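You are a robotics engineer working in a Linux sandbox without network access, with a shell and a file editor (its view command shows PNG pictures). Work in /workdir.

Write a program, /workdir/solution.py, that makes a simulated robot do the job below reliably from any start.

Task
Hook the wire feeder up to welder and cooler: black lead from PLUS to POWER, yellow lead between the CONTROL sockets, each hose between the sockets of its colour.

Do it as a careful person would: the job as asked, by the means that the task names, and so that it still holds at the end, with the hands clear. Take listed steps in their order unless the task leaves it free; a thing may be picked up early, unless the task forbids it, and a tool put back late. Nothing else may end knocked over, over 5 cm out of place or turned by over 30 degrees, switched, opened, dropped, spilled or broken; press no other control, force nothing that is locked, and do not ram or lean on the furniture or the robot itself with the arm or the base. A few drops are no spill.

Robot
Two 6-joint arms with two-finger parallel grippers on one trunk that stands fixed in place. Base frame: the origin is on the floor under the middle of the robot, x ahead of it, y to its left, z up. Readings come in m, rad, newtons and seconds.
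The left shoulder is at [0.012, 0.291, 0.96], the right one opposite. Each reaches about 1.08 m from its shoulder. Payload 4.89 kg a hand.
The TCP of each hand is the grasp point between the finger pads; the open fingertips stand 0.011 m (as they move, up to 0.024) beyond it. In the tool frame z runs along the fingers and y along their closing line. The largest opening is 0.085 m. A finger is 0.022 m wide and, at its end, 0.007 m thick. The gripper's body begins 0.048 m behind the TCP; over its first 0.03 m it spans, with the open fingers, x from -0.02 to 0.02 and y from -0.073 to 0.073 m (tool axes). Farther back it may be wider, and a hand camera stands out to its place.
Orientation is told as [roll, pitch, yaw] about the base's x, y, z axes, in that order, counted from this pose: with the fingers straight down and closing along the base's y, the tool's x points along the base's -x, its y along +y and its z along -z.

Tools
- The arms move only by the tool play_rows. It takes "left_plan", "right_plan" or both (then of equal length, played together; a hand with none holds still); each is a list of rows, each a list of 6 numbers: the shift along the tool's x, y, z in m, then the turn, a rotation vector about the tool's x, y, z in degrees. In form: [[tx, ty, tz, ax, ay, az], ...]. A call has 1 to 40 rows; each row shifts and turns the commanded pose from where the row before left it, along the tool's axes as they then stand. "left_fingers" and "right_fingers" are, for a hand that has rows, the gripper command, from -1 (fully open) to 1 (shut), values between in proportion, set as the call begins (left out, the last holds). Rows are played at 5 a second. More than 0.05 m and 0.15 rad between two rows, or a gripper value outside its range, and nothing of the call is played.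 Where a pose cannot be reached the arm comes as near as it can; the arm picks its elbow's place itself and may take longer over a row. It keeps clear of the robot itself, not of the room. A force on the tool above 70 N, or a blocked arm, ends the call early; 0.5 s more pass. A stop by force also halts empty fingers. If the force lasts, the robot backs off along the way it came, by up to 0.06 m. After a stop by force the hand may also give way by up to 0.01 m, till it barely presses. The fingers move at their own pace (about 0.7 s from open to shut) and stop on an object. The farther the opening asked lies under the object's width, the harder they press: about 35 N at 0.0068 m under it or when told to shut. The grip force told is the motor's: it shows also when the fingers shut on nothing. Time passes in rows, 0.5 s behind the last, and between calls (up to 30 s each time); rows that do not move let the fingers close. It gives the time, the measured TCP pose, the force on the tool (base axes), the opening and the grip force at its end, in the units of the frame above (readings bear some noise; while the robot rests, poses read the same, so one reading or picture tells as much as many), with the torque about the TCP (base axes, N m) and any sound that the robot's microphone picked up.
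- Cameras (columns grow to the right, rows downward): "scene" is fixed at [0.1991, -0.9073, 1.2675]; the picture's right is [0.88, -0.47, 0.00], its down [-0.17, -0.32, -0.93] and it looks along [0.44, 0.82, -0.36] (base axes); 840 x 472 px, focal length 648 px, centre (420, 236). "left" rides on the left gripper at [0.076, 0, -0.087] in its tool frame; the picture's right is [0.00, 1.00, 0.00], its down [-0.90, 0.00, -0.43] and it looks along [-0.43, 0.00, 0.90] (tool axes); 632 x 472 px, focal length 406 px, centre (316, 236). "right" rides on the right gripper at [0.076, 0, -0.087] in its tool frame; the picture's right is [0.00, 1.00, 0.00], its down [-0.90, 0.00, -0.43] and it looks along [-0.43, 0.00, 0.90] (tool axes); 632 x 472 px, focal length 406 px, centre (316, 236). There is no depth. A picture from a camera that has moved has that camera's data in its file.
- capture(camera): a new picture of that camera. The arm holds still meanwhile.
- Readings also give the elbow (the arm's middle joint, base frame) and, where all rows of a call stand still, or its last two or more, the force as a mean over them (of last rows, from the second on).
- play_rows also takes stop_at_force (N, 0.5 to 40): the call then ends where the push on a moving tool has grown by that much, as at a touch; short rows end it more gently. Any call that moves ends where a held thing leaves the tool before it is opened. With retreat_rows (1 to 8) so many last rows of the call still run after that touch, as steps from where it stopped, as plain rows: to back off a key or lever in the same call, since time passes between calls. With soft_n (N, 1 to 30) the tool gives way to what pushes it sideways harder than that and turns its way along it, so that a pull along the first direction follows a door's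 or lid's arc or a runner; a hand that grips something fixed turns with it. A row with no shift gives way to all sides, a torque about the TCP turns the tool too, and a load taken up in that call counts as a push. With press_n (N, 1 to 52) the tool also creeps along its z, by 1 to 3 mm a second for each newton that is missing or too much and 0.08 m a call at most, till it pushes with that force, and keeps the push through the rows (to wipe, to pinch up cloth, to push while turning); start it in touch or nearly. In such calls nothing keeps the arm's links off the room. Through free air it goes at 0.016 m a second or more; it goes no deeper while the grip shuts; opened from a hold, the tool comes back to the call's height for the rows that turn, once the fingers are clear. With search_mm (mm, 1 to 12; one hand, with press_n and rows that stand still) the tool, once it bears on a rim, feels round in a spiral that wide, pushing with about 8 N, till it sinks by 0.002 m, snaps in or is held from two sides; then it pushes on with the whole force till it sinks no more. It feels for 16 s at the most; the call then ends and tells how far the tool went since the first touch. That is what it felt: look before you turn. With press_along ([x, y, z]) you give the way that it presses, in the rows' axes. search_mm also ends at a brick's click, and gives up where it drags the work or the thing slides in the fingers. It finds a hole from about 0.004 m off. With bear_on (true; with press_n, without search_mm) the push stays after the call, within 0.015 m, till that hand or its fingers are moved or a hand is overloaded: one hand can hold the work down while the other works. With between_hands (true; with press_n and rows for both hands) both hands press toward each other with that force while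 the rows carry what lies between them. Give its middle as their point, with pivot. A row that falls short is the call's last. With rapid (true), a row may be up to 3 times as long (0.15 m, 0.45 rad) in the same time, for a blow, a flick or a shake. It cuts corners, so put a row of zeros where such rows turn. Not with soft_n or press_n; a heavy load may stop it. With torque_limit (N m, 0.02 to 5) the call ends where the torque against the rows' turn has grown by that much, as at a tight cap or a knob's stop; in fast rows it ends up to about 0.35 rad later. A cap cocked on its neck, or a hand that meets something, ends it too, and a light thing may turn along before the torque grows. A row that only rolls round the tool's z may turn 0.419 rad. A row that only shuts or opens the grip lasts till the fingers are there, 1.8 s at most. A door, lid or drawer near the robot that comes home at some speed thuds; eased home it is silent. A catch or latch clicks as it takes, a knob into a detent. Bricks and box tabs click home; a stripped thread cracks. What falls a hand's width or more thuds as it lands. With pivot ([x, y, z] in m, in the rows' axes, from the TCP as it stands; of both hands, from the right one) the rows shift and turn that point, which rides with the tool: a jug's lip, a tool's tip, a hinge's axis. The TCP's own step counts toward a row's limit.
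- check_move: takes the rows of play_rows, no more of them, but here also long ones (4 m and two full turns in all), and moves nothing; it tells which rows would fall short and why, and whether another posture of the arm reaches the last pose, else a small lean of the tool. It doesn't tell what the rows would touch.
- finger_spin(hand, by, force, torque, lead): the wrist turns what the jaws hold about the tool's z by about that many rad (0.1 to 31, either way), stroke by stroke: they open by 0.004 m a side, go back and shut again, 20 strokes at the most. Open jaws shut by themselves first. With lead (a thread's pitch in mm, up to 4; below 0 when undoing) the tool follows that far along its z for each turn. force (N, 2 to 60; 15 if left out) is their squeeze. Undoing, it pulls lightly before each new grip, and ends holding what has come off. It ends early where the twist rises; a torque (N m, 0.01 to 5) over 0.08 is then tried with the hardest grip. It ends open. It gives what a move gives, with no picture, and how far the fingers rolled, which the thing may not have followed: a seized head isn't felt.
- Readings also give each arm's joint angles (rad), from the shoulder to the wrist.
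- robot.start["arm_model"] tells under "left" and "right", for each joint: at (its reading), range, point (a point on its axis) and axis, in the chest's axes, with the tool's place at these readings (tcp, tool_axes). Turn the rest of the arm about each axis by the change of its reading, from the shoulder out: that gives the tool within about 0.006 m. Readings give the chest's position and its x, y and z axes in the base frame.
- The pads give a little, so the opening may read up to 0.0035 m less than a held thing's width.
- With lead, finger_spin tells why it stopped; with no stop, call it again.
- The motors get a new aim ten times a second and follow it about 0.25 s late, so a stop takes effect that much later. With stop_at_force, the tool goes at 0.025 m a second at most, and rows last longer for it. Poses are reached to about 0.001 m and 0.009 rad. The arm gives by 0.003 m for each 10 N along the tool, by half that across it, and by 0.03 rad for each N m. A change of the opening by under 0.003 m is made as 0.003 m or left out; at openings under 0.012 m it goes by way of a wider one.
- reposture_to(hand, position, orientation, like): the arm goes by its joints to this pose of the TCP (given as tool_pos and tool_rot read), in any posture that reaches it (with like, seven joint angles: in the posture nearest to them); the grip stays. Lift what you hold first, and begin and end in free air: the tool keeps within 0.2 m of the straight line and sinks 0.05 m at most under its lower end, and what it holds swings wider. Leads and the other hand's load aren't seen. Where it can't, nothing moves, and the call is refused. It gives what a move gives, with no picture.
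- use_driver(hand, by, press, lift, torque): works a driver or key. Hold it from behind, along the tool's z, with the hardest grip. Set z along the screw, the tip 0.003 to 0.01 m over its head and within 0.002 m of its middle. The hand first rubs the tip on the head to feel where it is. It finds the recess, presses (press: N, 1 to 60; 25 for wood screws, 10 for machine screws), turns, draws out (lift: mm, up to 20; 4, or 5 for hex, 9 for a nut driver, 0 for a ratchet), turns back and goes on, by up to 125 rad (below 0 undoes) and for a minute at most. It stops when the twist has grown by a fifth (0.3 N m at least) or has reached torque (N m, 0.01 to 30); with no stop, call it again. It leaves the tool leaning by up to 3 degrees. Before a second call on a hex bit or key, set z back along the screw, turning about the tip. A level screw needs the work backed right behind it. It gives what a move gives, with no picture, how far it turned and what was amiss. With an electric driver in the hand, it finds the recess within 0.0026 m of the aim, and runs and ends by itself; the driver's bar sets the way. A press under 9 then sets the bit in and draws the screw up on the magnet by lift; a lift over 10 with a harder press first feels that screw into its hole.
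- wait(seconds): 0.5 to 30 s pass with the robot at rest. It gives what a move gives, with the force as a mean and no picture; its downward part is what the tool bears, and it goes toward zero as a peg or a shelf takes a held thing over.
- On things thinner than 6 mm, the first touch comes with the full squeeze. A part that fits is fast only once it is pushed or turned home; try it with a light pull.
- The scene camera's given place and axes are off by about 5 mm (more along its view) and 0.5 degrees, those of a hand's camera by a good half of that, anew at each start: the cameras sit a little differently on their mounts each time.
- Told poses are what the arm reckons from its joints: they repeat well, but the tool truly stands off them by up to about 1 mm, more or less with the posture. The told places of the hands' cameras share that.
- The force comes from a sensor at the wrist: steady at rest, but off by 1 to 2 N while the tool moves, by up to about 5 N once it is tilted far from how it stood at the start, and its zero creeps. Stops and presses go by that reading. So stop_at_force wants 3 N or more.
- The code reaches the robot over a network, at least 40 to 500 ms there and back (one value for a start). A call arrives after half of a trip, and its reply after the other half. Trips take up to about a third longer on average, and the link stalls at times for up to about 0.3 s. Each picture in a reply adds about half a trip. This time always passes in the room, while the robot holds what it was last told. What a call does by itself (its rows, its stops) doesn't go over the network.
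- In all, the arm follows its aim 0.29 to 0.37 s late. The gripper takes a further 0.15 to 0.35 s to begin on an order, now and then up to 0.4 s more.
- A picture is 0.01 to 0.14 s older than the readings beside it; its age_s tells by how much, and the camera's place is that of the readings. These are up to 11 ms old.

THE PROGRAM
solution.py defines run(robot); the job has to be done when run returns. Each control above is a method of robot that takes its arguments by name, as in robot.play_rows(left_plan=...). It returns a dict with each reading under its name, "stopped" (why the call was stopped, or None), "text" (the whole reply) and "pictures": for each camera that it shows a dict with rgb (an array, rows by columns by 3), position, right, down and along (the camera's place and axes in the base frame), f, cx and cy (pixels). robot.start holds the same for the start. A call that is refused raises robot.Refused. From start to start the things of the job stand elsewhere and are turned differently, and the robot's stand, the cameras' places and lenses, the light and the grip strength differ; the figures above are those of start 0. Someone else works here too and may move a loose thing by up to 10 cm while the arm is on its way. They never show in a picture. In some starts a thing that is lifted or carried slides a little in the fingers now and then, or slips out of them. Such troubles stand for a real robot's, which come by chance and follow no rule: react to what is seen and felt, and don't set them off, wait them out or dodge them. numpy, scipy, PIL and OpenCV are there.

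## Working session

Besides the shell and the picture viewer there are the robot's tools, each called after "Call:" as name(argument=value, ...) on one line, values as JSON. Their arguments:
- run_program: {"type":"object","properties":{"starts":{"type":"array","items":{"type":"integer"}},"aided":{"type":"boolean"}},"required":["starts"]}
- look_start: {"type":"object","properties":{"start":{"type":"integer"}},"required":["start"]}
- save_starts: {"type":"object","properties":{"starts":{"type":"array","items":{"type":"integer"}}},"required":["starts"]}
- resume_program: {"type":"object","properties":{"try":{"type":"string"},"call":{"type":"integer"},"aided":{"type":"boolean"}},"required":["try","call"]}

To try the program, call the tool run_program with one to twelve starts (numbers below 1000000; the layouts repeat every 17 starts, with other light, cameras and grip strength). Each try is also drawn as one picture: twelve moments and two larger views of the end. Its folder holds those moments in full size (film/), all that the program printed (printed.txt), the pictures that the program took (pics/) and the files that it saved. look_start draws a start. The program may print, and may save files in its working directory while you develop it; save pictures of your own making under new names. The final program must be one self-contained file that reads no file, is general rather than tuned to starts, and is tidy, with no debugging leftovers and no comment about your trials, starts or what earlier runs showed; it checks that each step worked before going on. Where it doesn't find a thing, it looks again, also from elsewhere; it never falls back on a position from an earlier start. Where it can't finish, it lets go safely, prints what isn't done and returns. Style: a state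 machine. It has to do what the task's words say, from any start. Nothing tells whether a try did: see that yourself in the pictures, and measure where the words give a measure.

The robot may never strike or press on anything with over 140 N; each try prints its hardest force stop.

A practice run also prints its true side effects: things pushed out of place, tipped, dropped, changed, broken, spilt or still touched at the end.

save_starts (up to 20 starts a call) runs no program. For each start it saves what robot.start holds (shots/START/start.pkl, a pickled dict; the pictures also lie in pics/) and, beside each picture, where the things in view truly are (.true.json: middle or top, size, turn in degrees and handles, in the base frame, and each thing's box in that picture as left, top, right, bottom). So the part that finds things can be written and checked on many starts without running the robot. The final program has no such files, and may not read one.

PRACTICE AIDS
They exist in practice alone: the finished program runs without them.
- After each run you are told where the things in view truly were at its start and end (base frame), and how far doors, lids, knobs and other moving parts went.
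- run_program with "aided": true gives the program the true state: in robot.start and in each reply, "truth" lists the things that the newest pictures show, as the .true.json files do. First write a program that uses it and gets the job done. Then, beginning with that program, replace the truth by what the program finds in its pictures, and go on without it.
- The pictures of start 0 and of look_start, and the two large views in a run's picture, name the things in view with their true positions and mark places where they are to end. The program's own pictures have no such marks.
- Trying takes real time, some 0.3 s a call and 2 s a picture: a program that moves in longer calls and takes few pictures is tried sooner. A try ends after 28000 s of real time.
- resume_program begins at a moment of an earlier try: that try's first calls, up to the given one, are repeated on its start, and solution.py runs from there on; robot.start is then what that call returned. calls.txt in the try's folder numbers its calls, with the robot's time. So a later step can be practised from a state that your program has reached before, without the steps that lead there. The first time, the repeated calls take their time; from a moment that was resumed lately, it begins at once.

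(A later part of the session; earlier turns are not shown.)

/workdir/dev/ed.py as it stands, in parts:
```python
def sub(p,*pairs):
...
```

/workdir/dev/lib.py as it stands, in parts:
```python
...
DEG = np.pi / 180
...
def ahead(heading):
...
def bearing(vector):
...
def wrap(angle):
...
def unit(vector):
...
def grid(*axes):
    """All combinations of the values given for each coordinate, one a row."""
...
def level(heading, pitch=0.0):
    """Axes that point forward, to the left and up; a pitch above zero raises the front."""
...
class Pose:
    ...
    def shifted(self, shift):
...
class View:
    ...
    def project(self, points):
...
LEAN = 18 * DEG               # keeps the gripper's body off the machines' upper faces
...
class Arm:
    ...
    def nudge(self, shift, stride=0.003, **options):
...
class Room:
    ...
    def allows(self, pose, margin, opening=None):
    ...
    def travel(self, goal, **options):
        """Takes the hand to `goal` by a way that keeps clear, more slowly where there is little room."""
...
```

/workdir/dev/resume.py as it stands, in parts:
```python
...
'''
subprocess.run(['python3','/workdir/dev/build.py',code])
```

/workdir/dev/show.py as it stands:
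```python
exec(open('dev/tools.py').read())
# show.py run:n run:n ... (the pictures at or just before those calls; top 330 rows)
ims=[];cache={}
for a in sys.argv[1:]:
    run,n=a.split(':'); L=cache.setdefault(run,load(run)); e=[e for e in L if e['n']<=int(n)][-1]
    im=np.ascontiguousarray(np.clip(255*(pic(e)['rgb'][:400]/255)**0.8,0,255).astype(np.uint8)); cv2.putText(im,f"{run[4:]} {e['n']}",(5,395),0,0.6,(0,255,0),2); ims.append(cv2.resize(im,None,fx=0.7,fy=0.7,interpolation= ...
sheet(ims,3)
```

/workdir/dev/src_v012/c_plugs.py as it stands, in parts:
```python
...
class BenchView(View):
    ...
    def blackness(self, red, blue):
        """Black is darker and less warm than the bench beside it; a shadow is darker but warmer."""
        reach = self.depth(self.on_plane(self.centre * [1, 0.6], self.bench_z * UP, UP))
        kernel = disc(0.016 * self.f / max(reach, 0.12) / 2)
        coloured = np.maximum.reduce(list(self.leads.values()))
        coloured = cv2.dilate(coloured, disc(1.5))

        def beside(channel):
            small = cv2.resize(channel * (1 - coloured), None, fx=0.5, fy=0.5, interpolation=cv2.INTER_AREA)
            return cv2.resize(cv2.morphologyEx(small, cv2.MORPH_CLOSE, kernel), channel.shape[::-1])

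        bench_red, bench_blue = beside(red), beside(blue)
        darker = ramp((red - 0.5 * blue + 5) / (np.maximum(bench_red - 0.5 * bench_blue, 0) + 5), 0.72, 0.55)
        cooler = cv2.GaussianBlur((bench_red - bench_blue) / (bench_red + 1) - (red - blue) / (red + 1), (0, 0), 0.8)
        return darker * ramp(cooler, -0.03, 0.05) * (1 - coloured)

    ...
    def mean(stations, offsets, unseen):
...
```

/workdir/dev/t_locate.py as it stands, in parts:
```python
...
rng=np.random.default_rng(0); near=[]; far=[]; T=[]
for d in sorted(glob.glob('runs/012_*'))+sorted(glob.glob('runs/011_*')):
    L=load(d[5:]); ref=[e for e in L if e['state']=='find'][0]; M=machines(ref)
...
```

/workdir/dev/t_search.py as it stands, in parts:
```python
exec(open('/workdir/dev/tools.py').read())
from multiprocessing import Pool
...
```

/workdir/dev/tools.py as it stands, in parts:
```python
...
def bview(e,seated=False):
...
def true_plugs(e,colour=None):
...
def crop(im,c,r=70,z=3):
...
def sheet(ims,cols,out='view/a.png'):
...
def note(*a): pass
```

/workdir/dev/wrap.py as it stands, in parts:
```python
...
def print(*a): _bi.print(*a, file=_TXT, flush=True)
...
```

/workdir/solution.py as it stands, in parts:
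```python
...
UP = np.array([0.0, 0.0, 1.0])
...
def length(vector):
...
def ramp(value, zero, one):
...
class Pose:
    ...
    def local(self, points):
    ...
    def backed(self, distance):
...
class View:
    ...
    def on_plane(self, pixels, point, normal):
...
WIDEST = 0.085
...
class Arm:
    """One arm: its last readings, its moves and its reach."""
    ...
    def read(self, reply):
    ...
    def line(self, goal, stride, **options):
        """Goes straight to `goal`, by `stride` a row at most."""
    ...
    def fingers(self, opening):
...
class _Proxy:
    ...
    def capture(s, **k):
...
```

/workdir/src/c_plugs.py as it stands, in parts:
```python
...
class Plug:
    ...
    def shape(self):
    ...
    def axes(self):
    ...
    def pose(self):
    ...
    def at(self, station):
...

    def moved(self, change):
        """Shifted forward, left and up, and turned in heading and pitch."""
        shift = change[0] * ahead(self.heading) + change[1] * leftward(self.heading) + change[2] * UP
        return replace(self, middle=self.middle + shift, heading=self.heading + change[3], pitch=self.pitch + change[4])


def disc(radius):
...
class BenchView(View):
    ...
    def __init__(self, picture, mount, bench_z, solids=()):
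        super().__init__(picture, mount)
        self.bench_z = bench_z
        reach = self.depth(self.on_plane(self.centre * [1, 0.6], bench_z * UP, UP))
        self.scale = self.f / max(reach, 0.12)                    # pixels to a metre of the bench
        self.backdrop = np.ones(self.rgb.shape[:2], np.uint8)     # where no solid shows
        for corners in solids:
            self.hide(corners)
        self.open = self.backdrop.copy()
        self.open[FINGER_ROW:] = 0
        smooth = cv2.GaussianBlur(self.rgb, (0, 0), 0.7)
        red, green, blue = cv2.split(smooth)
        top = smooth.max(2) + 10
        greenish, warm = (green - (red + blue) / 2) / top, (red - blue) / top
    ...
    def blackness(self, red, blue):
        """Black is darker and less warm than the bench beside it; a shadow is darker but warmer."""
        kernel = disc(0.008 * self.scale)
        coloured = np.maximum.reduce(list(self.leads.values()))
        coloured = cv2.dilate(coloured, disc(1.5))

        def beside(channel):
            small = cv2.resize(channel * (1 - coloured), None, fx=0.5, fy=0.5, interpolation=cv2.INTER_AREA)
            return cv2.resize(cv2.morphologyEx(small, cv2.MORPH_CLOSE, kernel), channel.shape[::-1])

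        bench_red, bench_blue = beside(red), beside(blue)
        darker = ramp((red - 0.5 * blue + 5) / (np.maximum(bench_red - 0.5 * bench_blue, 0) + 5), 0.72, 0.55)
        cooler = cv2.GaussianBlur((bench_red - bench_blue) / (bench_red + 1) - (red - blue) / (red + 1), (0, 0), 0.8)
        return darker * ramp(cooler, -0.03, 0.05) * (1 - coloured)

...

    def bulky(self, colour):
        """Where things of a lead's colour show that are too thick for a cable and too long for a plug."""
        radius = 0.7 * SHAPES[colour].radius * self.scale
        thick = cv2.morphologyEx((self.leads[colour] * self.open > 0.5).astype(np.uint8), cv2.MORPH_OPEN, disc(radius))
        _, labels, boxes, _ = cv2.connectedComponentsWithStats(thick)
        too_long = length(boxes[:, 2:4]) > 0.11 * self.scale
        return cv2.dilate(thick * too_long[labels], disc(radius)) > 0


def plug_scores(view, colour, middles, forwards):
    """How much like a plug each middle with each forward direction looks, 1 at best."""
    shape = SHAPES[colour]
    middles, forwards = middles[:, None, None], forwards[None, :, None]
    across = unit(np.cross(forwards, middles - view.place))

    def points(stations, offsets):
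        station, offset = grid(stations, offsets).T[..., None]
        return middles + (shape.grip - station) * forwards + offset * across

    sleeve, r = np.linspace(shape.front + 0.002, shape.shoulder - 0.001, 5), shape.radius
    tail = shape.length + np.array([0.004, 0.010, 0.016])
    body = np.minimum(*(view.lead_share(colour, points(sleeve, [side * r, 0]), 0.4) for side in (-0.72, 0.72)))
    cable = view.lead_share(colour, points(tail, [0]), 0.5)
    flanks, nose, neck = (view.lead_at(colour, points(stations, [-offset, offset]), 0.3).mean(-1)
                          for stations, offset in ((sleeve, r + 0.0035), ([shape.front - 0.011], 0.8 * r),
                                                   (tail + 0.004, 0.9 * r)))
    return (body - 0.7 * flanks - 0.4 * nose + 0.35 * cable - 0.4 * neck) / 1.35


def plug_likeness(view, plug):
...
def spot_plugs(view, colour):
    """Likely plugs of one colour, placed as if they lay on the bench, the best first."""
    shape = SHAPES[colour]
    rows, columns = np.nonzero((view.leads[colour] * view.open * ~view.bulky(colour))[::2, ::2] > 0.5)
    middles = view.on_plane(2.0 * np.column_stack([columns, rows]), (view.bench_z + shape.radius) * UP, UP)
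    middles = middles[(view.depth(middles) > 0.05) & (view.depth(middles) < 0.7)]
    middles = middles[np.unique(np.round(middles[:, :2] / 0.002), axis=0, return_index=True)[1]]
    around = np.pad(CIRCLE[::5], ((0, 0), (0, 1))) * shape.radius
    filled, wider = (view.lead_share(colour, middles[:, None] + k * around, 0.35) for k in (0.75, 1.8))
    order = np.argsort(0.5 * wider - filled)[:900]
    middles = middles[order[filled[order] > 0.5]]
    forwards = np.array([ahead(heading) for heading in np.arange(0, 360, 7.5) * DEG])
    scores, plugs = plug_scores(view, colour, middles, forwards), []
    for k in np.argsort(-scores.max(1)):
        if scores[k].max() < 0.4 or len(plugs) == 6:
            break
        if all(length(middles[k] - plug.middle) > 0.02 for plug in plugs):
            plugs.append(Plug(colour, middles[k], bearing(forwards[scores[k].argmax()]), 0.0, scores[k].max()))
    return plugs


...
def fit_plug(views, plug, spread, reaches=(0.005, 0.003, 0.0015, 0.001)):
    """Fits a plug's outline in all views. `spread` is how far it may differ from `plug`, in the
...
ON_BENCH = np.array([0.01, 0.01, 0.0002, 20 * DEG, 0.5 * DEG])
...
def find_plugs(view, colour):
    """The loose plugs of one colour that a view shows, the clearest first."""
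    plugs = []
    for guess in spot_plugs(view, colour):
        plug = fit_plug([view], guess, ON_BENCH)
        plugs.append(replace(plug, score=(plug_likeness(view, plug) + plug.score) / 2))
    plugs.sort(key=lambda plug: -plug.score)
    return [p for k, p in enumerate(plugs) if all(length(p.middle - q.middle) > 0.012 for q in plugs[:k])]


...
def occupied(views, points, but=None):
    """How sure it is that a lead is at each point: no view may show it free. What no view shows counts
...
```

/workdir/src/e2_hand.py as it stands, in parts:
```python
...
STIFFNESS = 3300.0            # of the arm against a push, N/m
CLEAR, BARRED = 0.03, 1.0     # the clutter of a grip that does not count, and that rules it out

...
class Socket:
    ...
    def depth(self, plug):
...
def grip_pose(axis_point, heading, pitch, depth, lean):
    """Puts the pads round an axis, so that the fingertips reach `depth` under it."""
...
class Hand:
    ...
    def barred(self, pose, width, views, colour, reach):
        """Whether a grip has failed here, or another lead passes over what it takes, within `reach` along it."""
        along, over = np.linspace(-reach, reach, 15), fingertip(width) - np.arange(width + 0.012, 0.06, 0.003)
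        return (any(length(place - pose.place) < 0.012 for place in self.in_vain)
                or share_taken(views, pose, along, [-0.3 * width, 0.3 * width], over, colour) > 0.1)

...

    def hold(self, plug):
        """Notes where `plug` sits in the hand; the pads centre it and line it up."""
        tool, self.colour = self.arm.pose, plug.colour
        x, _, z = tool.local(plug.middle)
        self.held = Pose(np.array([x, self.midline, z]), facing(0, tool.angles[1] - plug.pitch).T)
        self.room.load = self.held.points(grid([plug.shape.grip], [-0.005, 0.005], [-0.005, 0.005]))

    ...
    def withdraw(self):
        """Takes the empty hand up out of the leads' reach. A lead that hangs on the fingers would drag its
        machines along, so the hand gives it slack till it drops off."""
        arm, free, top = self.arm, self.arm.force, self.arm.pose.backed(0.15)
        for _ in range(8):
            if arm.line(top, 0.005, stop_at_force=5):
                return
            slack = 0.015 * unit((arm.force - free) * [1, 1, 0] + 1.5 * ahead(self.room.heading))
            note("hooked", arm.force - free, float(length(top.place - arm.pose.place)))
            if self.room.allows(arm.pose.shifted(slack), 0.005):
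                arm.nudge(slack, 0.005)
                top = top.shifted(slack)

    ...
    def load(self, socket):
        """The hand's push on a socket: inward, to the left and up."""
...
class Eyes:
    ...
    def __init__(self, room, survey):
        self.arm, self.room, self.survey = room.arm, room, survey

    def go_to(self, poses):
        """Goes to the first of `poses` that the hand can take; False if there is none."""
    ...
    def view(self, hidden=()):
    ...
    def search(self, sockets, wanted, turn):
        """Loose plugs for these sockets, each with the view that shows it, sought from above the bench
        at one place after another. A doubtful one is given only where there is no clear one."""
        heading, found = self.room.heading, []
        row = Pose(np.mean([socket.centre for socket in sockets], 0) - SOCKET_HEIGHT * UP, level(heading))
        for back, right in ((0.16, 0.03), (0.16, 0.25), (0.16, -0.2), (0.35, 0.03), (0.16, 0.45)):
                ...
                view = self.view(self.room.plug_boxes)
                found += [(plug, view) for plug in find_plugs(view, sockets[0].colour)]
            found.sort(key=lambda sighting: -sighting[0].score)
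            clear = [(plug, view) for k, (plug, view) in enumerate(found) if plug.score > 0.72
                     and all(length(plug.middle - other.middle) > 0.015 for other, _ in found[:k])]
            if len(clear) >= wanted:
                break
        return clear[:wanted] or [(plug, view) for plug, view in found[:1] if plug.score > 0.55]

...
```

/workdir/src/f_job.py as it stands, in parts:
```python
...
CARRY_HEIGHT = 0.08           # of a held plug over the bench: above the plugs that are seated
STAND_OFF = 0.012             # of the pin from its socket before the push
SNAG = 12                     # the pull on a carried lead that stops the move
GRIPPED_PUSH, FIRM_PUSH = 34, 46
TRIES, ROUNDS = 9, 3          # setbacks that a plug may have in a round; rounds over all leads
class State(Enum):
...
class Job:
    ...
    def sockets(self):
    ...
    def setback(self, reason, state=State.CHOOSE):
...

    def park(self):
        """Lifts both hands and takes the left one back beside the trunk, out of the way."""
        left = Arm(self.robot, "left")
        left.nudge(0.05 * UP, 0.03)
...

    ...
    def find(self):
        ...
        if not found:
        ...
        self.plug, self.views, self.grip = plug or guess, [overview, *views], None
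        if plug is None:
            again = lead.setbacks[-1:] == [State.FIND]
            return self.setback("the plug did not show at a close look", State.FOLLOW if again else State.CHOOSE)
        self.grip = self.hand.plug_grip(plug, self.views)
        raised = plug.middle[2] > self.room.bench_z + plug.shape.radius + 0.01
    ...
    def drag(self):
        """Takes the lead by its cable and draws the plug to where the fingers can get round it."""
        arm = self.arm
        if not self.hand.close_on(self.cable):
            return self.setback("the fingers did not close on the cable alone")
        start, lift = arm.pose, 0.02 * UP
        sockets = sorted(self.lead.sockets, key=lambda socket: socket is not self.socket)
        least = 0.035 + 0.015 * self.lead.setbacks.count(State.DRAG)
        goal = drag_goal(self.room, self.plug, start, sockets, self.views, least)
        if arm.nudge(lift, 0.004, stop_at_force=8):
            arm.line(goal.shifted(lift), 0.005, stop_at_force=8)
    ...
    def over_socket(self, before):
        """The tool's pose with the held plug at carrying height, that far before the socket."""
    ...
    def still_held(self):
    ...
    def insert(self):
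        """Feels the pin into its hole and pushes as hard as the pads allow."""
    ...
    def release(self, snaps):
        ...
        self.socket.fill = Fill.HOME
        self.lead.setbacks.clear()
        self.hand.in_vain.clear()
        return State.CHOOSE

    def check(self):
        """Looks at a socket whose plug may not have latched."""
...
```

View /workdir/view/a.png

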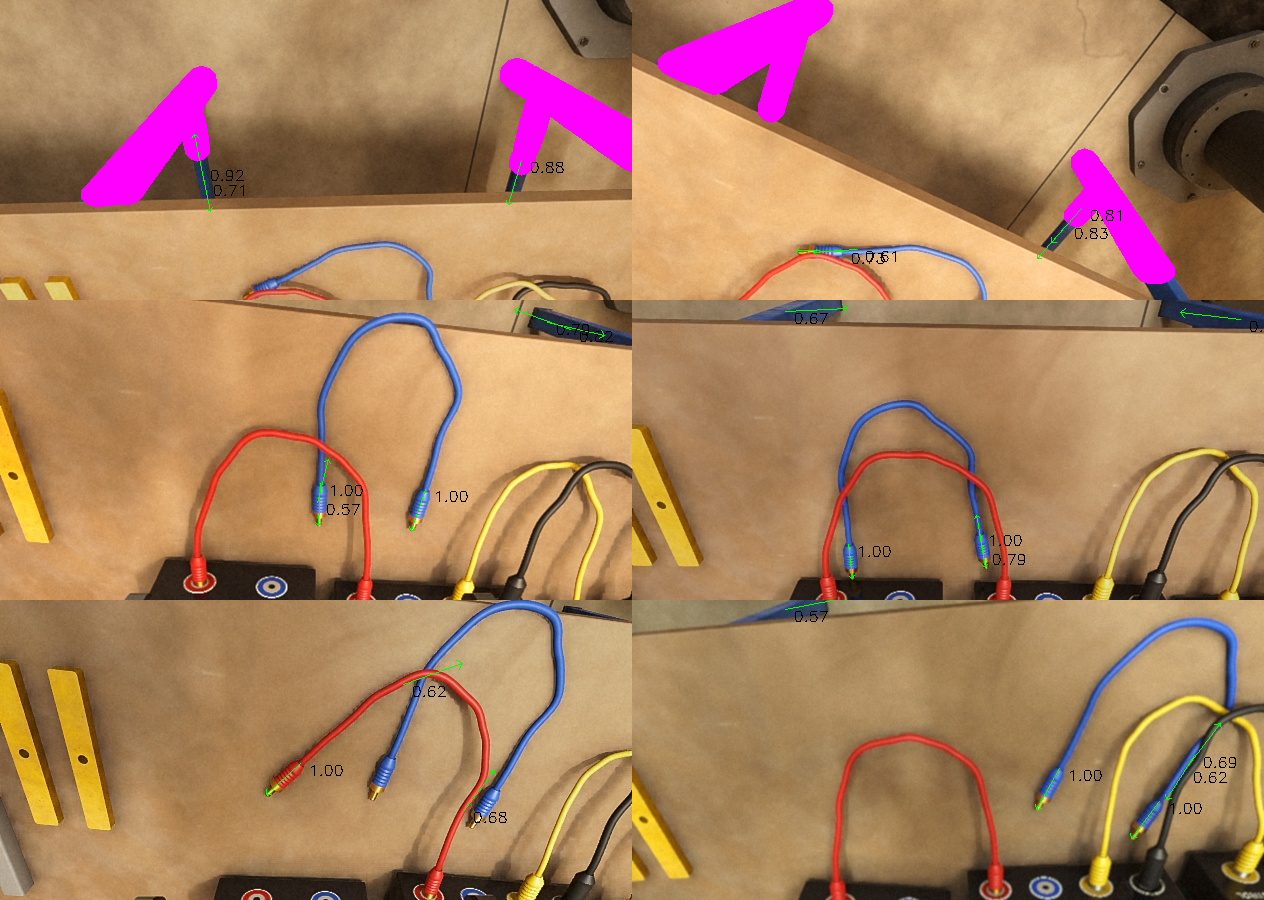

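```bash
cd /workdir && cat > /tmp/e5.py <<'EOF'
import sys,re; sys.path.insert(0,'/workdir/dev')
from ed import sub
s=open('/workdir/src/c_plugs.py').read()
a=s.index("\n    def bulky("); b=s.index("\n\ndef plug_scores")
open('/workdir/src/c_plugs.py','w').write(s[:a]+s[b:])
sub('src/c_plugs.py',
"""        reach = self.depth(self.on_plane(self.centre * [1, 0.6], bench_z * UP, UP))
        self.scale = self.f / max(reach, 0.12)                    # pixels to a metre of the bench
""","",
"""        kernel = disc(0.008 * self.scale)
""",
"""        reach = self.depth(self.on_plane(self.centre * [1, 0.6], self.bench_z * UP, UP))
        kernel = disc(0.008 * self.f / max(reach, 0.12))
""",
" * ~view.bulky(colour)","",
"""    def moved(self, change):
        \"\"\"Shifted forward, left and up,""",
"""    def overlaps(self, other):
        forward, left, _ = self.pose.local(other.middle)
        return abs(forward) < 0.035 and abs(left) < 1.4 * self.shape.radius

    def moved(self, change):
        \"\"\"Shifted forward, left and up,""",
"""    \"\"\"The loose plugs of one colour that a view shows, the clearest first.\"\"\"
    plugs = []
    for guess in spot_plugs(view, colour):
        plug = fit_plug([view], guess, ON_BENCH)
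        plugs.append(replace(plug, score=(plug_likeness(view, plug) + plug.score) / 2))
    plugs.sort(key=lambda plug: -plug.score)
    return [p for k, p in enumerate(plugs) if all(length(p.middle - q.middle) > 0.012 for q in plugs[:k])]
""",
"""    \"\"\"What may be loose plugs of one colour in a view.\"\"\"
    fits = [fit_plug([view], guess, ON_BENCH) for guess in spot_plugs(view, colour)]
    return [replace(plug, score=(plug_likeness(view, plug) + plug.score) / 2) for plug in fits]
""")
sub('src/e2_hand.py',
"""        self.arm, self.room, self.survey = room.arm, room, survey
""",
"""        self.arm, self.room, self.survey = room.arm, room, survey
        self.mirages = []     # places where a close look showed that what seemed a plug is none
""",
"""        at one place after another. A doubtful one is given only where there is no clear one.\"\"\"
""",
"""        at one place after another. A doubtful one is given only where there is no clear one. What lies
        far from the machines counts for less: it may be something seen past the bench's edge.\"\"\"
""",
"""                found += [(plug, view) for plug in find_plugs(view, sockets[0].colour)]
""",
"""                for plug in find_plugs(view, sockets[0].colour):
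                    plug.score -= 0.35 * ramp(-row.local(plug.middle)[0], 0.23, 0.3)
                    if all(length(plug.middle - place) > 0.015 for place in self.mirages):
                        found.append((plug, view))
""",
"""            clear = [(plug, view) for k, (plug, view) in enumerate(found) if plug.score > 0.72
                     and all(length(plug.middle - other.middle) > 0.015 for other, _ in found[:k])]
""",
"""            clear = [(plug, view) for k, (plug, view) in enumerate(found)
                     if plug.score > 0.75 and not any(other.overlaps(plug) for other, _ in found[:k])]
""",
"if plug.score > 0.55]","if plug.score > 0.5]")
sub('src/f_job.py',
"""        if plug is None:
            again = lead.setbacks[-1:] == [State.FIND]
            return self.setback("the plug did not show at a close look", State.FOLLOW if again else State.CHOOSE)
""",
"""        if plug is None and occupied(self.views, guess.at(np.linspace(0.02, 0.05, 8))).mean() < 0.5:
            self.eyes.mirages.append(guess.middle)
            return self.setback("nothing lies where a plug seemed to")
        if plug is None:
            again = lead.setbacks[-1:] == [State.FIND]
            return self.setback("the plug did not show at a close look", State.FOLLOW if again else State.CHOOSE)
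""",
"""        self.lead.setbacks.clear()
        self.hand.in_vain.clear()
        return State.CHOOSE
""",
"""        self.start_afresh()
        return State.CHOOSE
""",
"""        self.hand.in_vain.clear()
        for lead in self.leads:
            lead.setbacks.clear()
        return State.FINISH""",
"""        for self.lead in self.leads:
            self.start_afresh()
        return State.FINISH""".replace("for self.lead in self.leads:\n            self.start_afresh()","self.start_afresh(self.leads)"),
"""        self.start_afresh()
""","""        self.start_afresh([self.lead])
""",
"""    def park(self):
""",
"""    def start_afresh(self, leads):
        for record in (self.hand.in_vain, self.eyes.mirages, *(lead.setbacks for lead in leads)):
            record.clear()

    def park(self):
""")
EOF
python3 /tmp/e5.py && python3 dev/build.py final && python3 dev/lint.py solution.py; python3 dev/resume.py 012_start46 302
```

```text
1700 lines
undefined set()
once ['__matmul__']
stored never read set()
1810 lines
```

Call:
resume_program(try="012_start46", call=302, aided=true)

```text
start 46: the program ran to its end; ended at 1189 s after 269 calls; force stops 0; side effects: none; picture: runs/016_start46/film.png
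truly, at the start (base frame, m): black lead middle [0.477, -0.119, 0.746]; black plug middle [0.543, -0.009, 0.75], turned -59.0 degrees; black plug middle [0.605, -0.112, 0.75], turned -59.0 degrees; yellow lead middle [0.68, -0.239, 0.744]; yellow plug middle [0.736, -0.125, 0.749], turned -55.0 degrees; yellow plug middle [0.805, -0.224, 0.749], turned -55.0 degrees; blue hose middle [0.727, -0.29, 0.747]; blue plug middle [0.777, -0.173, 0.748], turned -51.0 degrees; blue plug middle [0.852, -0.266, 0.748], turned -51.0 degrees; red hose middle [0.862, -0.419, 0.745]; red plug middle [0.938, -0.316, 0.748], turned -65.0 degrees; red plug middle [0.989, -0.425, 0.748], turned -65.0 degrees; welder middle [0.721, 0.173, 0.891], turned -41.0 degrees
truly, at the end (base frame, m): black lead middle [0.58, -0.069, 0.77]; black plug middle [0.62, 0.057, 0.786], turned -41.0 degrees; black plug middle [0.705, -0.047, 0.785], turned -53.0 degrees; yellow lead middle [0.619, -0.107, 0.773]; yellow plug middle [0.67, 0.017, 0.785], turned -41.0 degrees; yellow plug middle [0.739, -0.092, 0.785], turned -54.0 degrees; blue hose middle [0.764, -0.254, 0.771]; blue plug middle [0.776, -0.135, 0.786], turned -53.0 degrees; blue plug middle [0.912, -0.228, 0.786], turned -55.0 degrees; red hose middle [0.834, -0.278, 0.84]; red plug middle [0.807, -0.181, 0.786], turned -54.0 degrees; red plug middle [0.959, -0.293, 0.785], turned -53.0 degrees; welder middle [0.721, 0.173, 0.891], turned -41.0 degrees; wire feeder middle [0.879, -0.026, 0.808], turned -54.0 degrees
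RESULT [] blu:CARRY blu:CARRY blu:DRAG blu:INSERT rounds 1 clock 1188
```

```bash
cd /workdir && head -3 runs/015_start46/calls.txt; grep -n " 829\.\| 830\." runs/015_start46/calls.txt; grep -v -E "\] (push|pair_up|roll|neck|opening|touch|hold)" runs/016_start46/log.txt | sed -E 's/, /,/g; s/^ +//' | cut -c1-140 | head -70
```

```text
1 1.2 s play_rows
2 4.1 s play_rows
3 5.4 s play_rows
400:400 829.8 s play_rows
[3] locate 2 21.0
[5] locate 2 0.1
[7] locate 2 0.1
[9] locate 4 37.9
[11] locate 4 0.1
[13] locate 4 0.1
[13] t=642 locate -> FIND
[15] search blue sc 1.00 at [-182,-64,8] c.SUPPLY h -13 p -0 err [-0.7,0.5,-0.1] h -0.1 p 0.0; blue sc 1.00 at [-153,14,8] c.SUPPLY h -27 p 
[19] likeness 1.0 blue sc 1.00 at [-153,14,8] c.SUPPLY h -27 p 0 err [-0.2,0.5,-0.1] h -0.3 p 0.0
[19] plug_grip grip open 28 lean 18 clutter 0.00
[19] t=652 find -> DESCEND
[27] t=668 descend -> GRIP
[28] t=670 take -> CARRY
[30] stop: stopped in row 6 (right hand): the force on the tool changed by as muc heard: None 
blue hose: the lead caught on something
[30] t=678 carry -> PUT_BACK
[34] t=694 put_back -> CHOOSE
[37] locate 4 0.4
[39] locate 2 0.1
[39] t=703 locate -> FIND
[41] search blue sc 1.00 at [-196,-48,8] c.SUPPLY h -12 p -0 err [-1.3,0.6,-0.1] h -0.3 p 0.0; blue sc 1.00 at [-157,16,8] c.SUPPLY h -31 p 
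[45] likeness 1.0 blue sc 0.99 at [-157,16,8] c.SUPPLY h -31 p 0 err [-1.0,0.6,-0.2] h -0.5 p 0.0
[45] plug_grip grip open 28 lean 28 clutter 0.00
[45] t=715 find -> DESCEND
[51] t=727 descend -> GRIP
[52] t=729 take -> CARRY
[54] stop: stopped in row 5 (right hand): the force on the tool changed by as muc heard: None 
blue hose: the lead caught on something
[54] t=738 carry -> PUT_BACK
[58] t=753 put_back -> CHOOSE
[61] locate 4 0.4
[63] locate 2 0.0
[63] t=762 locate -> FIND
[65] search blue sc 1.00 at [-210,-50,8] c.SUPPLY h -20 p -0 err [-1.3,0.2,-0.1] h -0.4 p 0.0; blue sc 0.99 at [-165,18,8] c.SUPPLY h -36 p 
[69] likeness 1.0 blue sc 1.00 at [-165,18,8] c.SUPPLY h -36 p 0 err [-1.0,0.3,-0.2] h -0.0 p 0.0
[69] plug_grip grip open 28 lean 18 clutter 1.00
[69] t=772 find -> FOLLOW
[73] cable grip open 19 lean 22 clutter 0.00 71.9
[81] t=795 follow -> DRAG
[82] drag 1000.0 [-120.4,-135.9] [0.0,90.0,0.0] 477.2
blue hose: the plug had to be drawn out
[87] t=816 drag -> CHOOSE
[90] locate 4 0.1
[92] locate 2 0.1
[92] t=825 locate -> FIND
[94] search blue sc 1.00 at [-211,-53,8] c.SUPPLY h -30 p -0 err [-0.8,-0.0,-0.1] h -0.6 p 0.0; blue sc 1.00 at [-105,-14,8] f.IN h 7 p -0 e
[98] likeness 1.0 blue sc 1.00 at [-105,-14,8] f.IN h 7 p 0 err [-0.0,0.8,-0.1] h -0.2 p 0.0
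[98] plug_grip grip open 28 lean 18 clutter 0.00
[98] t=835 find -> DESCEND
[106] t=850 descend -> GRIP
[107] t=852 take -> CARRY
[109] t=858 carry -> AIM
[115] t=869 aim -> INSERT
blue hose: not yet latched at feeder IN
[133] t=906 insert -> CHOOSE
[136] locate 4 0.5
[138] locate 2 0.2
[138] t=914 locate -> CHECK
[142] socket feeder IN -5.2 blue sc 1.00 at [-23,1,44] f.IN h -1 p 3 err [-0.6,0.7,-0.3] h -0.0 p 4.0
[142] t=922 check -> PRESS
[157] stop: None heard: snap 
[161] t=963 press -> CHOOSE
[164] locate 4 0.5
[166] locate 2 0.2
[166] t=971 locate -> FIND
[168] search blue sc 1.00 at [-206,-19,8] c.SUPPLY h -52 p -0 err [-1.1,-0.8,-0.1] h 0.8 p 0.0
[172] likeness 1.0 blue sc 1.00 at [-205,-19,8] c.SUPPLY h -53 p 0 err [-0.7,-0.6,-0.2] h -0.2 p 0.0
[172] plug_grip grip open 28 lean 18 clutter 0.22
[172] t=981 find -> FOLLOW
[176] cable grip open 19 lean 22 clutter 0.00 52.9
```

```bash
cd /workdir && python3 - <<'EOF'
from PIL import Image
import glob
f=sorted(glob.glob('/workdir/runs/016_start46/film/*'))[-1]; print(f, Image.open(f).size, Image.open('/workdir/runs/016_start46/film.png').size)
im=Image.open('/workdir/runs/016_start46/film.png'); w,h=im.size
im.crop((0,int(h*0.6),w,h)).save('/workdir/view/a.png')
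EOF
grep -v -E "\] (push|pair_up|roll|neck|opening|touch|hold|locate)" runs/016_start46/log.txt | sed -E 's/, /,/g; s/^ +//' | cut -c1-110 | tail -22
```

```text
/workdir/runs/016_start46/film/11_1189s.png (640, 400) (1280, 1000)
[200] stop: stopped in row 3 (right hand): it sank and bears again,or is held fro heard: None 
[201] search 8.1 [-0.1,0.1,1.5]
[205] stop: None heard: snap 
[209] hooked [-1.2,-0.2,-4.0] 77.1
[211] hooked [-1.2,-1.5,-7.8] 61.0
[213] hooked [-1.6,0.0,-8.1] 51.9
[215] hooked [0.1,-1.6,-8.6] 47.6
[217] hooked [-2.2,0.2,-9.4] 43.5
[219] hooked [-0.4,-1.9,-7.8] 40.8
[221] hooked [-2.9,0.4,-8.9] 38.0
[223] hooked [-0.2,-1.8,-9.3] 35.7
[224] t=1088 insert -> CHOOSE
[239] socket cooler RETURN -0.7 red sc 1.00 at [-19,0,45] c.RETURN h 1 p 1 err [-0.9,0.7,0.1] h -0.0 p 2.0
[243] socket cooler SUPPLY -0.6 blue sc 1.00 at [-19,1,46] c.SUPPLY h -1 p 0 err [-0.9,1.0,0.0] h 0.3 p 1.0
[247] socket feeder OUT -1.9 red sc 1.00 at [-20,0,45] f.OUT h 0 p 1 err [-0.9,0.7,-0.3] h -0.1 p 1.0
[251] socket feeder IN 0.1 blue sc 1.00 at [-18,0,46] f.IN h 1 p -0 err [-0.6,1.1,0.2] h -0.4 p 1.0
[255] socket feeder CONTROL -0.3 yellow sc 1.00 at [-20,0,45] f.CONTROL h -0 p 1 err [0.1,1.0,0.1] h -0.6 p 2.
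[259] socket feeder POWER 0.7 black sc 1.00 at [-22,0,44] f.POWER h 1 p 1 err [-0.4,0.3,-0.5] h -0.5 p 2.0
[263] socket welder CONTROL -0.9 yellow sc 1.00 at [-21,0,45] w.CONTROL h 0 p 1 err [-0.9,0.8,0.3] h 0.4 p 2.0
[267] socket welder PLUS 0.7 black sc 1.00 at [-22,0,45] w.PLUS h 0 p 1 err [0.3,0.8,-0.7] h -0.0 p 1.0
[267] t=1184 inspect -> FINISH
[269] t=1188 finish -> DONE
```

View /workdir/view/a.png

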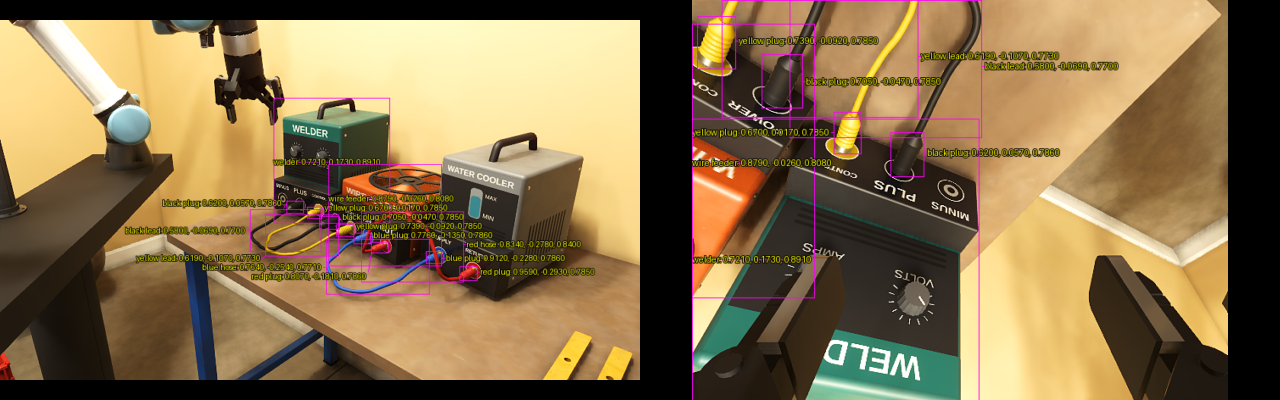

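```bash
cd /workdir && cat > /tmp/probe.py <<'EOF'

def run(robot):
    arm = Arm(robot, "right")
    def look(tag):
        robot.capture(camera="right"); robot.capture(camera="scene")
        print(tag, np.round(arm.pose.place * 1e3, 1), np.round(arm.force, 1), round(arm.opening * 1e3, 1), str(arm.stopped)[:20])
    look('start')
    top = arm.pose.backed(0.15)
    arm.line(top, 0.005, stop_at_force=5); look('up')
    arm.fingers(WIDEST); look('wide')
    arm.line(top, 0.005, stop_at_force=5); look('up')
    arm.line(top, 0.005, stop_at_force=5); look('up')
EOF
python3 dev/build.py final >/dev/null && cat /tmp/probe.py >> solution.py; sed -n 507,513p runs/016_start46/calls.txt
```

```text
507 1053.6 s play_rows
508 1055.5 s play_rows
509 1057.2 s play_rows
510 1059.1 s play_rows
511 1063.3 s play_rows
512 1065.0 s play_rows
513 1067.1 s play_rows
```

Call:
resume_program(try="016_start46", call=510)

```text
start 46: the program ran to its end; ended at 1083 s after 14 calls; force stops 0; side effects: set red hose is still touched; picture: runs/017_start46/film.png
truly, at the start (base frame, m): black lead middle [0.477, -0.119, 0.746]; black plug middle [0.543, -0.009, 0.75], turned -59.0 degrees; black plug middle [0.605, -0.112, 0.75], turned -59.0 degrees; yellow lead middle [0.68, -0.239, 0.744]; yellow plug middle [0.736, -0.125, 0.749], turned -55.0 degrees; yellow plug middle [0.805, -0.224, 0.749], turned -55.0 degrees; blue hose middle [0.727, -0.29, 0.747]; blue plug middle [0.777, -0.173, 0.748], turned -51.0 degrees; blue plug middle [0.852, -0.266, 0.748], turned -51.0 degrees; red hose middle [0.862, -0.419, 0.745]; red plug middle [0.938, -0.316, 0.748], turned -65.0 degrees; red plug middle [0.989, -0.425, 0.748], turned -65.0 degrees; welder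 middle [0.721, 0.173, 0.891], turned -41.0 degrees
truly, at the end (base frame, m): black lead middle [0.58, -0.069, 0.77]; black plug middle [0.62, 0.057, 0.786], turned -41.0 degrees; black plug middle [0.705, -0.048, 0.785], turned -53.0 degrees; yellow lead middle [0.619, -0.107, 0.773]; yellow plug middle [0.67, 0.017, 0.785], turned -41.0 degrees; yellow plug middle [0.739, -0.092, 0.785], turned -54.0 degrees; blue hose middle [0.766, -0.256, 0.772]; blue plug middle [0.776, -0.135, 0.786], turned -53.0 degrees; blue plug middle [0.914, -0.231, 0.786], turned -53.0 degrees; red hose middle [0.861, -0.255, 0.855]; red plug middle [0.807, -0.181, 0.787], turned -54.0 degrees; red plug middle [0.962, -0.295, 0.787], turned -54.0 degrees; water cooler middle [1.056, -0.175, 0.881], turned -53.0 degrees; wire feeder middle [0.879, -0.026, 0.808], turned -54.0 degrees; yellow clamp bar middle [1.042, -0.498, 0.746], turned 45.0 degrees; yellow clamp bar middle [1.082, -0.538, 0.746], turned 45.0 degrees
start [ 899.7 -244.   805.8] [-1.5  0.   0.7] 26.9 None
up [ 884.8 -262.1  878.3] [-2.5 -0.5 -3.3] 27.2 stopped in row 18 (r
wide [ 884.1 -263.1  875.1] [-2.9 -0.9 -4.7] 84.0 None
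up [ 880.9 -264.9  881.4] [-2.9 -1.4 -7.2] 84.0 stopped in row 5 (ri
up [ 879.1 -266.6  886.4] [-2.8 -1.2 -7.1] 84.0 stopped in row 5 (ri
```

```bash
cd /workdir && cat > dev/probe_view.py <<'EOF'
from PIL import Image
import glob,sys
fs=sorted(glob.glob(f'/workdir/runs/{sys.argv[1]}/pics/*.png'))
r=[f for f in fs if 'right' in f]; s=[f for f in fs if 'scene' in f]
W=Image.new('RGB',(1896,944))
for k,i in enumerate(map(int,sys.argv[2:5])):
    W.paste(Image.open(r[i]),(632*k,0))
    W.paste(Image.open(s[i]).crop((440,170,700,364)).resize((632,472),Image.LANCZOS),(632*k,472))
W.resize((1420,708)).save('/workdir/view/a.png')
EOF
python3 dev/probe_view.py 017_start46 0 1 -1
```

```text
(no output)
```

View /workdir/view/a.png

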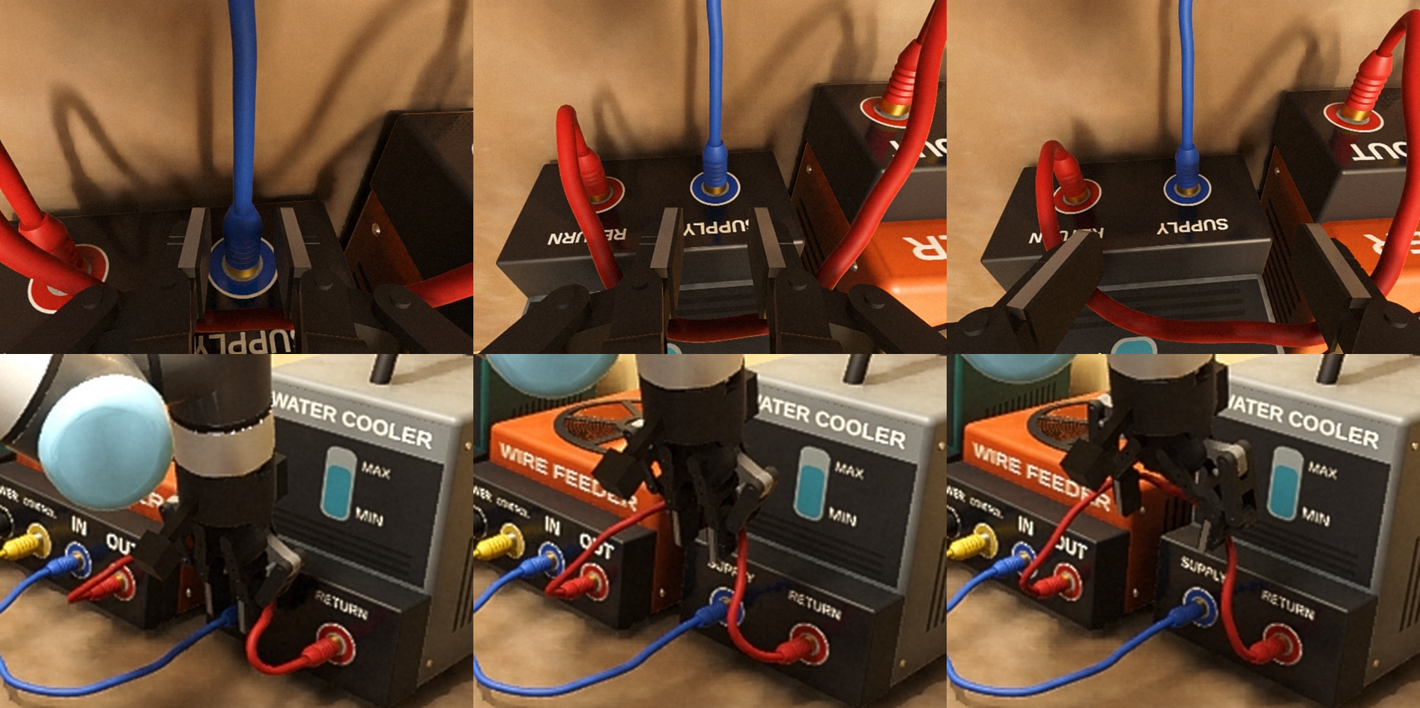

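```bash
cd /workdir && grep -E "\] (hold|cable|t=)" runs/016_start46/log.txt | sed -n '/t=981/,/t=1088/p' | cut -c1-120; python3 dev/show.py 016_start46:168 016_start46:170 016_start46:172 016_start46:174 016_start46:176 016_start46:195
```

```text
[172] t=981 find -> FOLLOW
   [176] cable grip open 19 lean 22 clutter 0.00 52.9
[184] t=1004 follow -> SLIDE
[186] t=1009 slide -> GRIP
[187] t=1011 take -> CARRY
[189] t=1019 carry -> AIM
   [190] hold sc 0.91 d [-0.1, 0.0, -0.6] dp -0.4 err [-0.4, 0.4, -0.5] h 0.1 p 0.0 sc 0.96 d [2.0, 0.1, -2.3] dp 1.8 er
[195] t=1030 aim -> INSERT
[224] t=1088 insert -> CHOOSE
```

View /workdir/view/a.png

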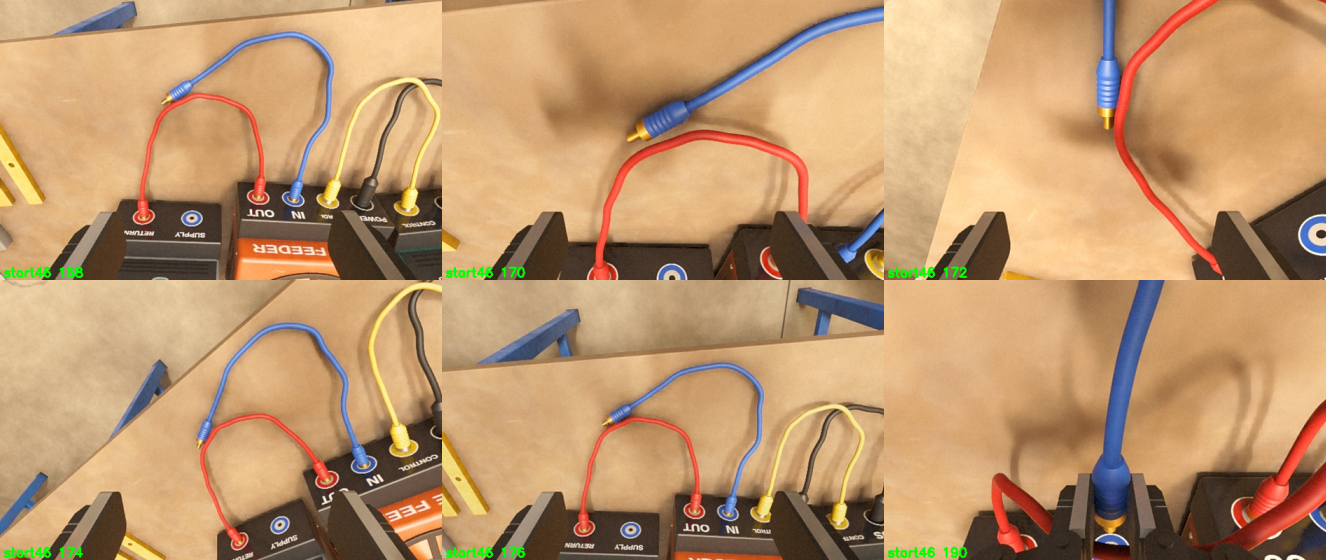

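```bash
cd /workdir && cat > /tmp/e6.py <<'EOF'
import sys,re; sys.path.insert(0,'/workdir/dev')
from ed import sub
sub('src/e2_hand.py',
"""            slack = 0.015 * unit((arm.force - free) * [1, 1, 0] + 1.5 * ahead(self.room.heading))
            note("hooked", arm.force - free, float(length(top.place - arm.pose.place)))
            if self.room.allows(arm.pose.shifted(slack), 0.005):
                arm.nudge(slack, 0.005)
""",
"""            slack = 0.02 * ahead(bearing(arm.force - free))
            note("hooked", arm.force - free, float(length(top.place - arm.pose.place)))
            if self.room.allows(arm.pose.shifted(slack), 0.005):
                arm.nudge(slack, 0.005, stop_at_force=8)
""",
"""    def hold(self, plug):
""",
"""    def lift(self, height, views):
        \"\"\"Raises the held plug to that height over the bench. A lead that hangs close by would ride up on the
        fingers or the pin, so the hand first steps away from it. False where the lift is stopped.\"\"\"
        arm, rise = self.arm, self.room.bench_z + height - self.plug.middle[2]
        floor = np.r_[arm.pose.backed(0.015).place[:2], self.room.bench_z]
        spokes = [Pose(floor, level(heading)) for heading in np.arange(0, 360, 10) * DEG]
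        fan = grid(np.arange(0.008, 0.05, 0.002), [0], np.arange(0.024, 0.055, 0.003))
        away = -sum(spoke.axes[:, 0] * (occupied(views, spoke.points(fan), self.colour).max() > 0.5) for spoke in spokes)
        way = [arm.pose.shifted(0.025 * ahead(bearing(away)) + share * rise * UP) for share in (0.15, 1)]
        note("away", float(length(away)) / 1e3, wrap(bearing(away) - self.plug.heading) / DEG / 1e3)
        if length(away) < 4 or not all(self.room.allows(pose, 0.02) for pose in way):
            way = [arm.pose.backed(rise / np.cos(LEAN))]
        return all(arm.line(pose, 0.005, stop_at_force=SNAG) for pose in way)

    def hold(self, plug):
""",
"""CLEAR, BARRED = 0.03, 1.0 """,
"""SNAG = 12                     # the pull on a carried lead that stops the move
CLEAR, BARRED = 0.03, 1.0 """,
"""        return (any(length(place - pose.place) < 0.012 for place in self.in_vain)
""",
"""        return (any(length(place - pose.place) < reach + 0.001 for place in self.in_vain)
""")
sub('src/f_job.py',
"""SNAG = 12                     # the pull on a carried lead that stops the move
""","",
"""        arm = self.arm
        rise = self.room.bench_z + CARRY_HEIGHT - self.hand.plug.middle[2]
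        lifted = arm.pose.shifted(rise * UP)
        if not self.room.allows(lifted, 0.05):
            lifted = arm.pose.backed(rise / np.cos(LEAN))
        if (arm.line(lifted, 0.005, stop_at_force=SNAG)
                and self.room.travel(self.over_socket(0.1), stop_at_force=SNAG) and self.still_held()):
""",
"""        if (self.hand.lift(CARRY_HEIGHT, self.views) and self.room.travel(self.over_socket(0.1), stop_at_force=SNAG)
                and self.still_held()):
""")
EOF
python3 /tmp/e6.py; cat > dev/t_away.py <<'EOF'
exec(open('/workdir/dev/tools.py').read())
import re
ims=[];vals=[]
for d in sorted(glob.glob('runs/012_*'))+['runs/016_start46']:
    run=d[5:]; L=load(run); txt=open(d+'/log.txt').read()
    for n in map(int,re.findall(r'\[(\d+)\] t=\d+ take -> CARRY',txt)):
        if run=='012_start46' and n>300: continue
        E=[]
        for e in reversed([e for e in L if e['n']<n]):
            if e['state'] not in('find','follow'): break
            E.insert(0,e)
            if e['state']=='find' and bview(e).place[2]>1.04: break
        close=[e for e in E if e['state']=='find'][-1]; V=[bview(e) for e in E]; v=bview(close)
        P=min(true_plugs(close,close['colour']),key=lambda p:length(v.project(p.middle)-[316,170]))
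        pose=grip_pose(P.middle,P.heading,0,P.shape.radius,LEAN)
        floor=np.r_[pose.backed(0.015).place[:2],close['bench']]
        spokes=[Pose(floor,level(h)) for h in np.arange(0,360,10)*DEG]
        fan=grid(np.arange(0.008,0.05,0.002),[0],np.arange(0.024,0.055,0.003))
        away=-sum(s.axes[:,0]*(occupied(V,s.points(fan),P.colour).max()>0.5) for s in spokes)
        vals.append(round(float(length(away))))
        if length(away)>=3:
            im=np.ascontiguousarray(v.rgb.astype(np.uint8)); a,b=v.project(np.array([P.middle,P.middle+0.025*unit(away)])).astype(int)
            cv2.arrowedLine(im,tuple(a.tolist()),tuple(b.tolist()),(0,255,0),3); im=cv2.resize(im[:300,166:466],(200,200),interpolation=cv2.INTER_AREA)
            cv2.putText(im,f'{run[2]}.{run[-2:]} {n} {length(away):.0f}',(3,195),0,0.5,(255,255,255),1); ims.append(im)
print(np.bincount(vals),len(ims)); sheet(ims[:35],7)
EOF
python3 dev/t_away.py
```

```text
[48 16  3  4  6  4  2  6  2  2  2  6] 31
```

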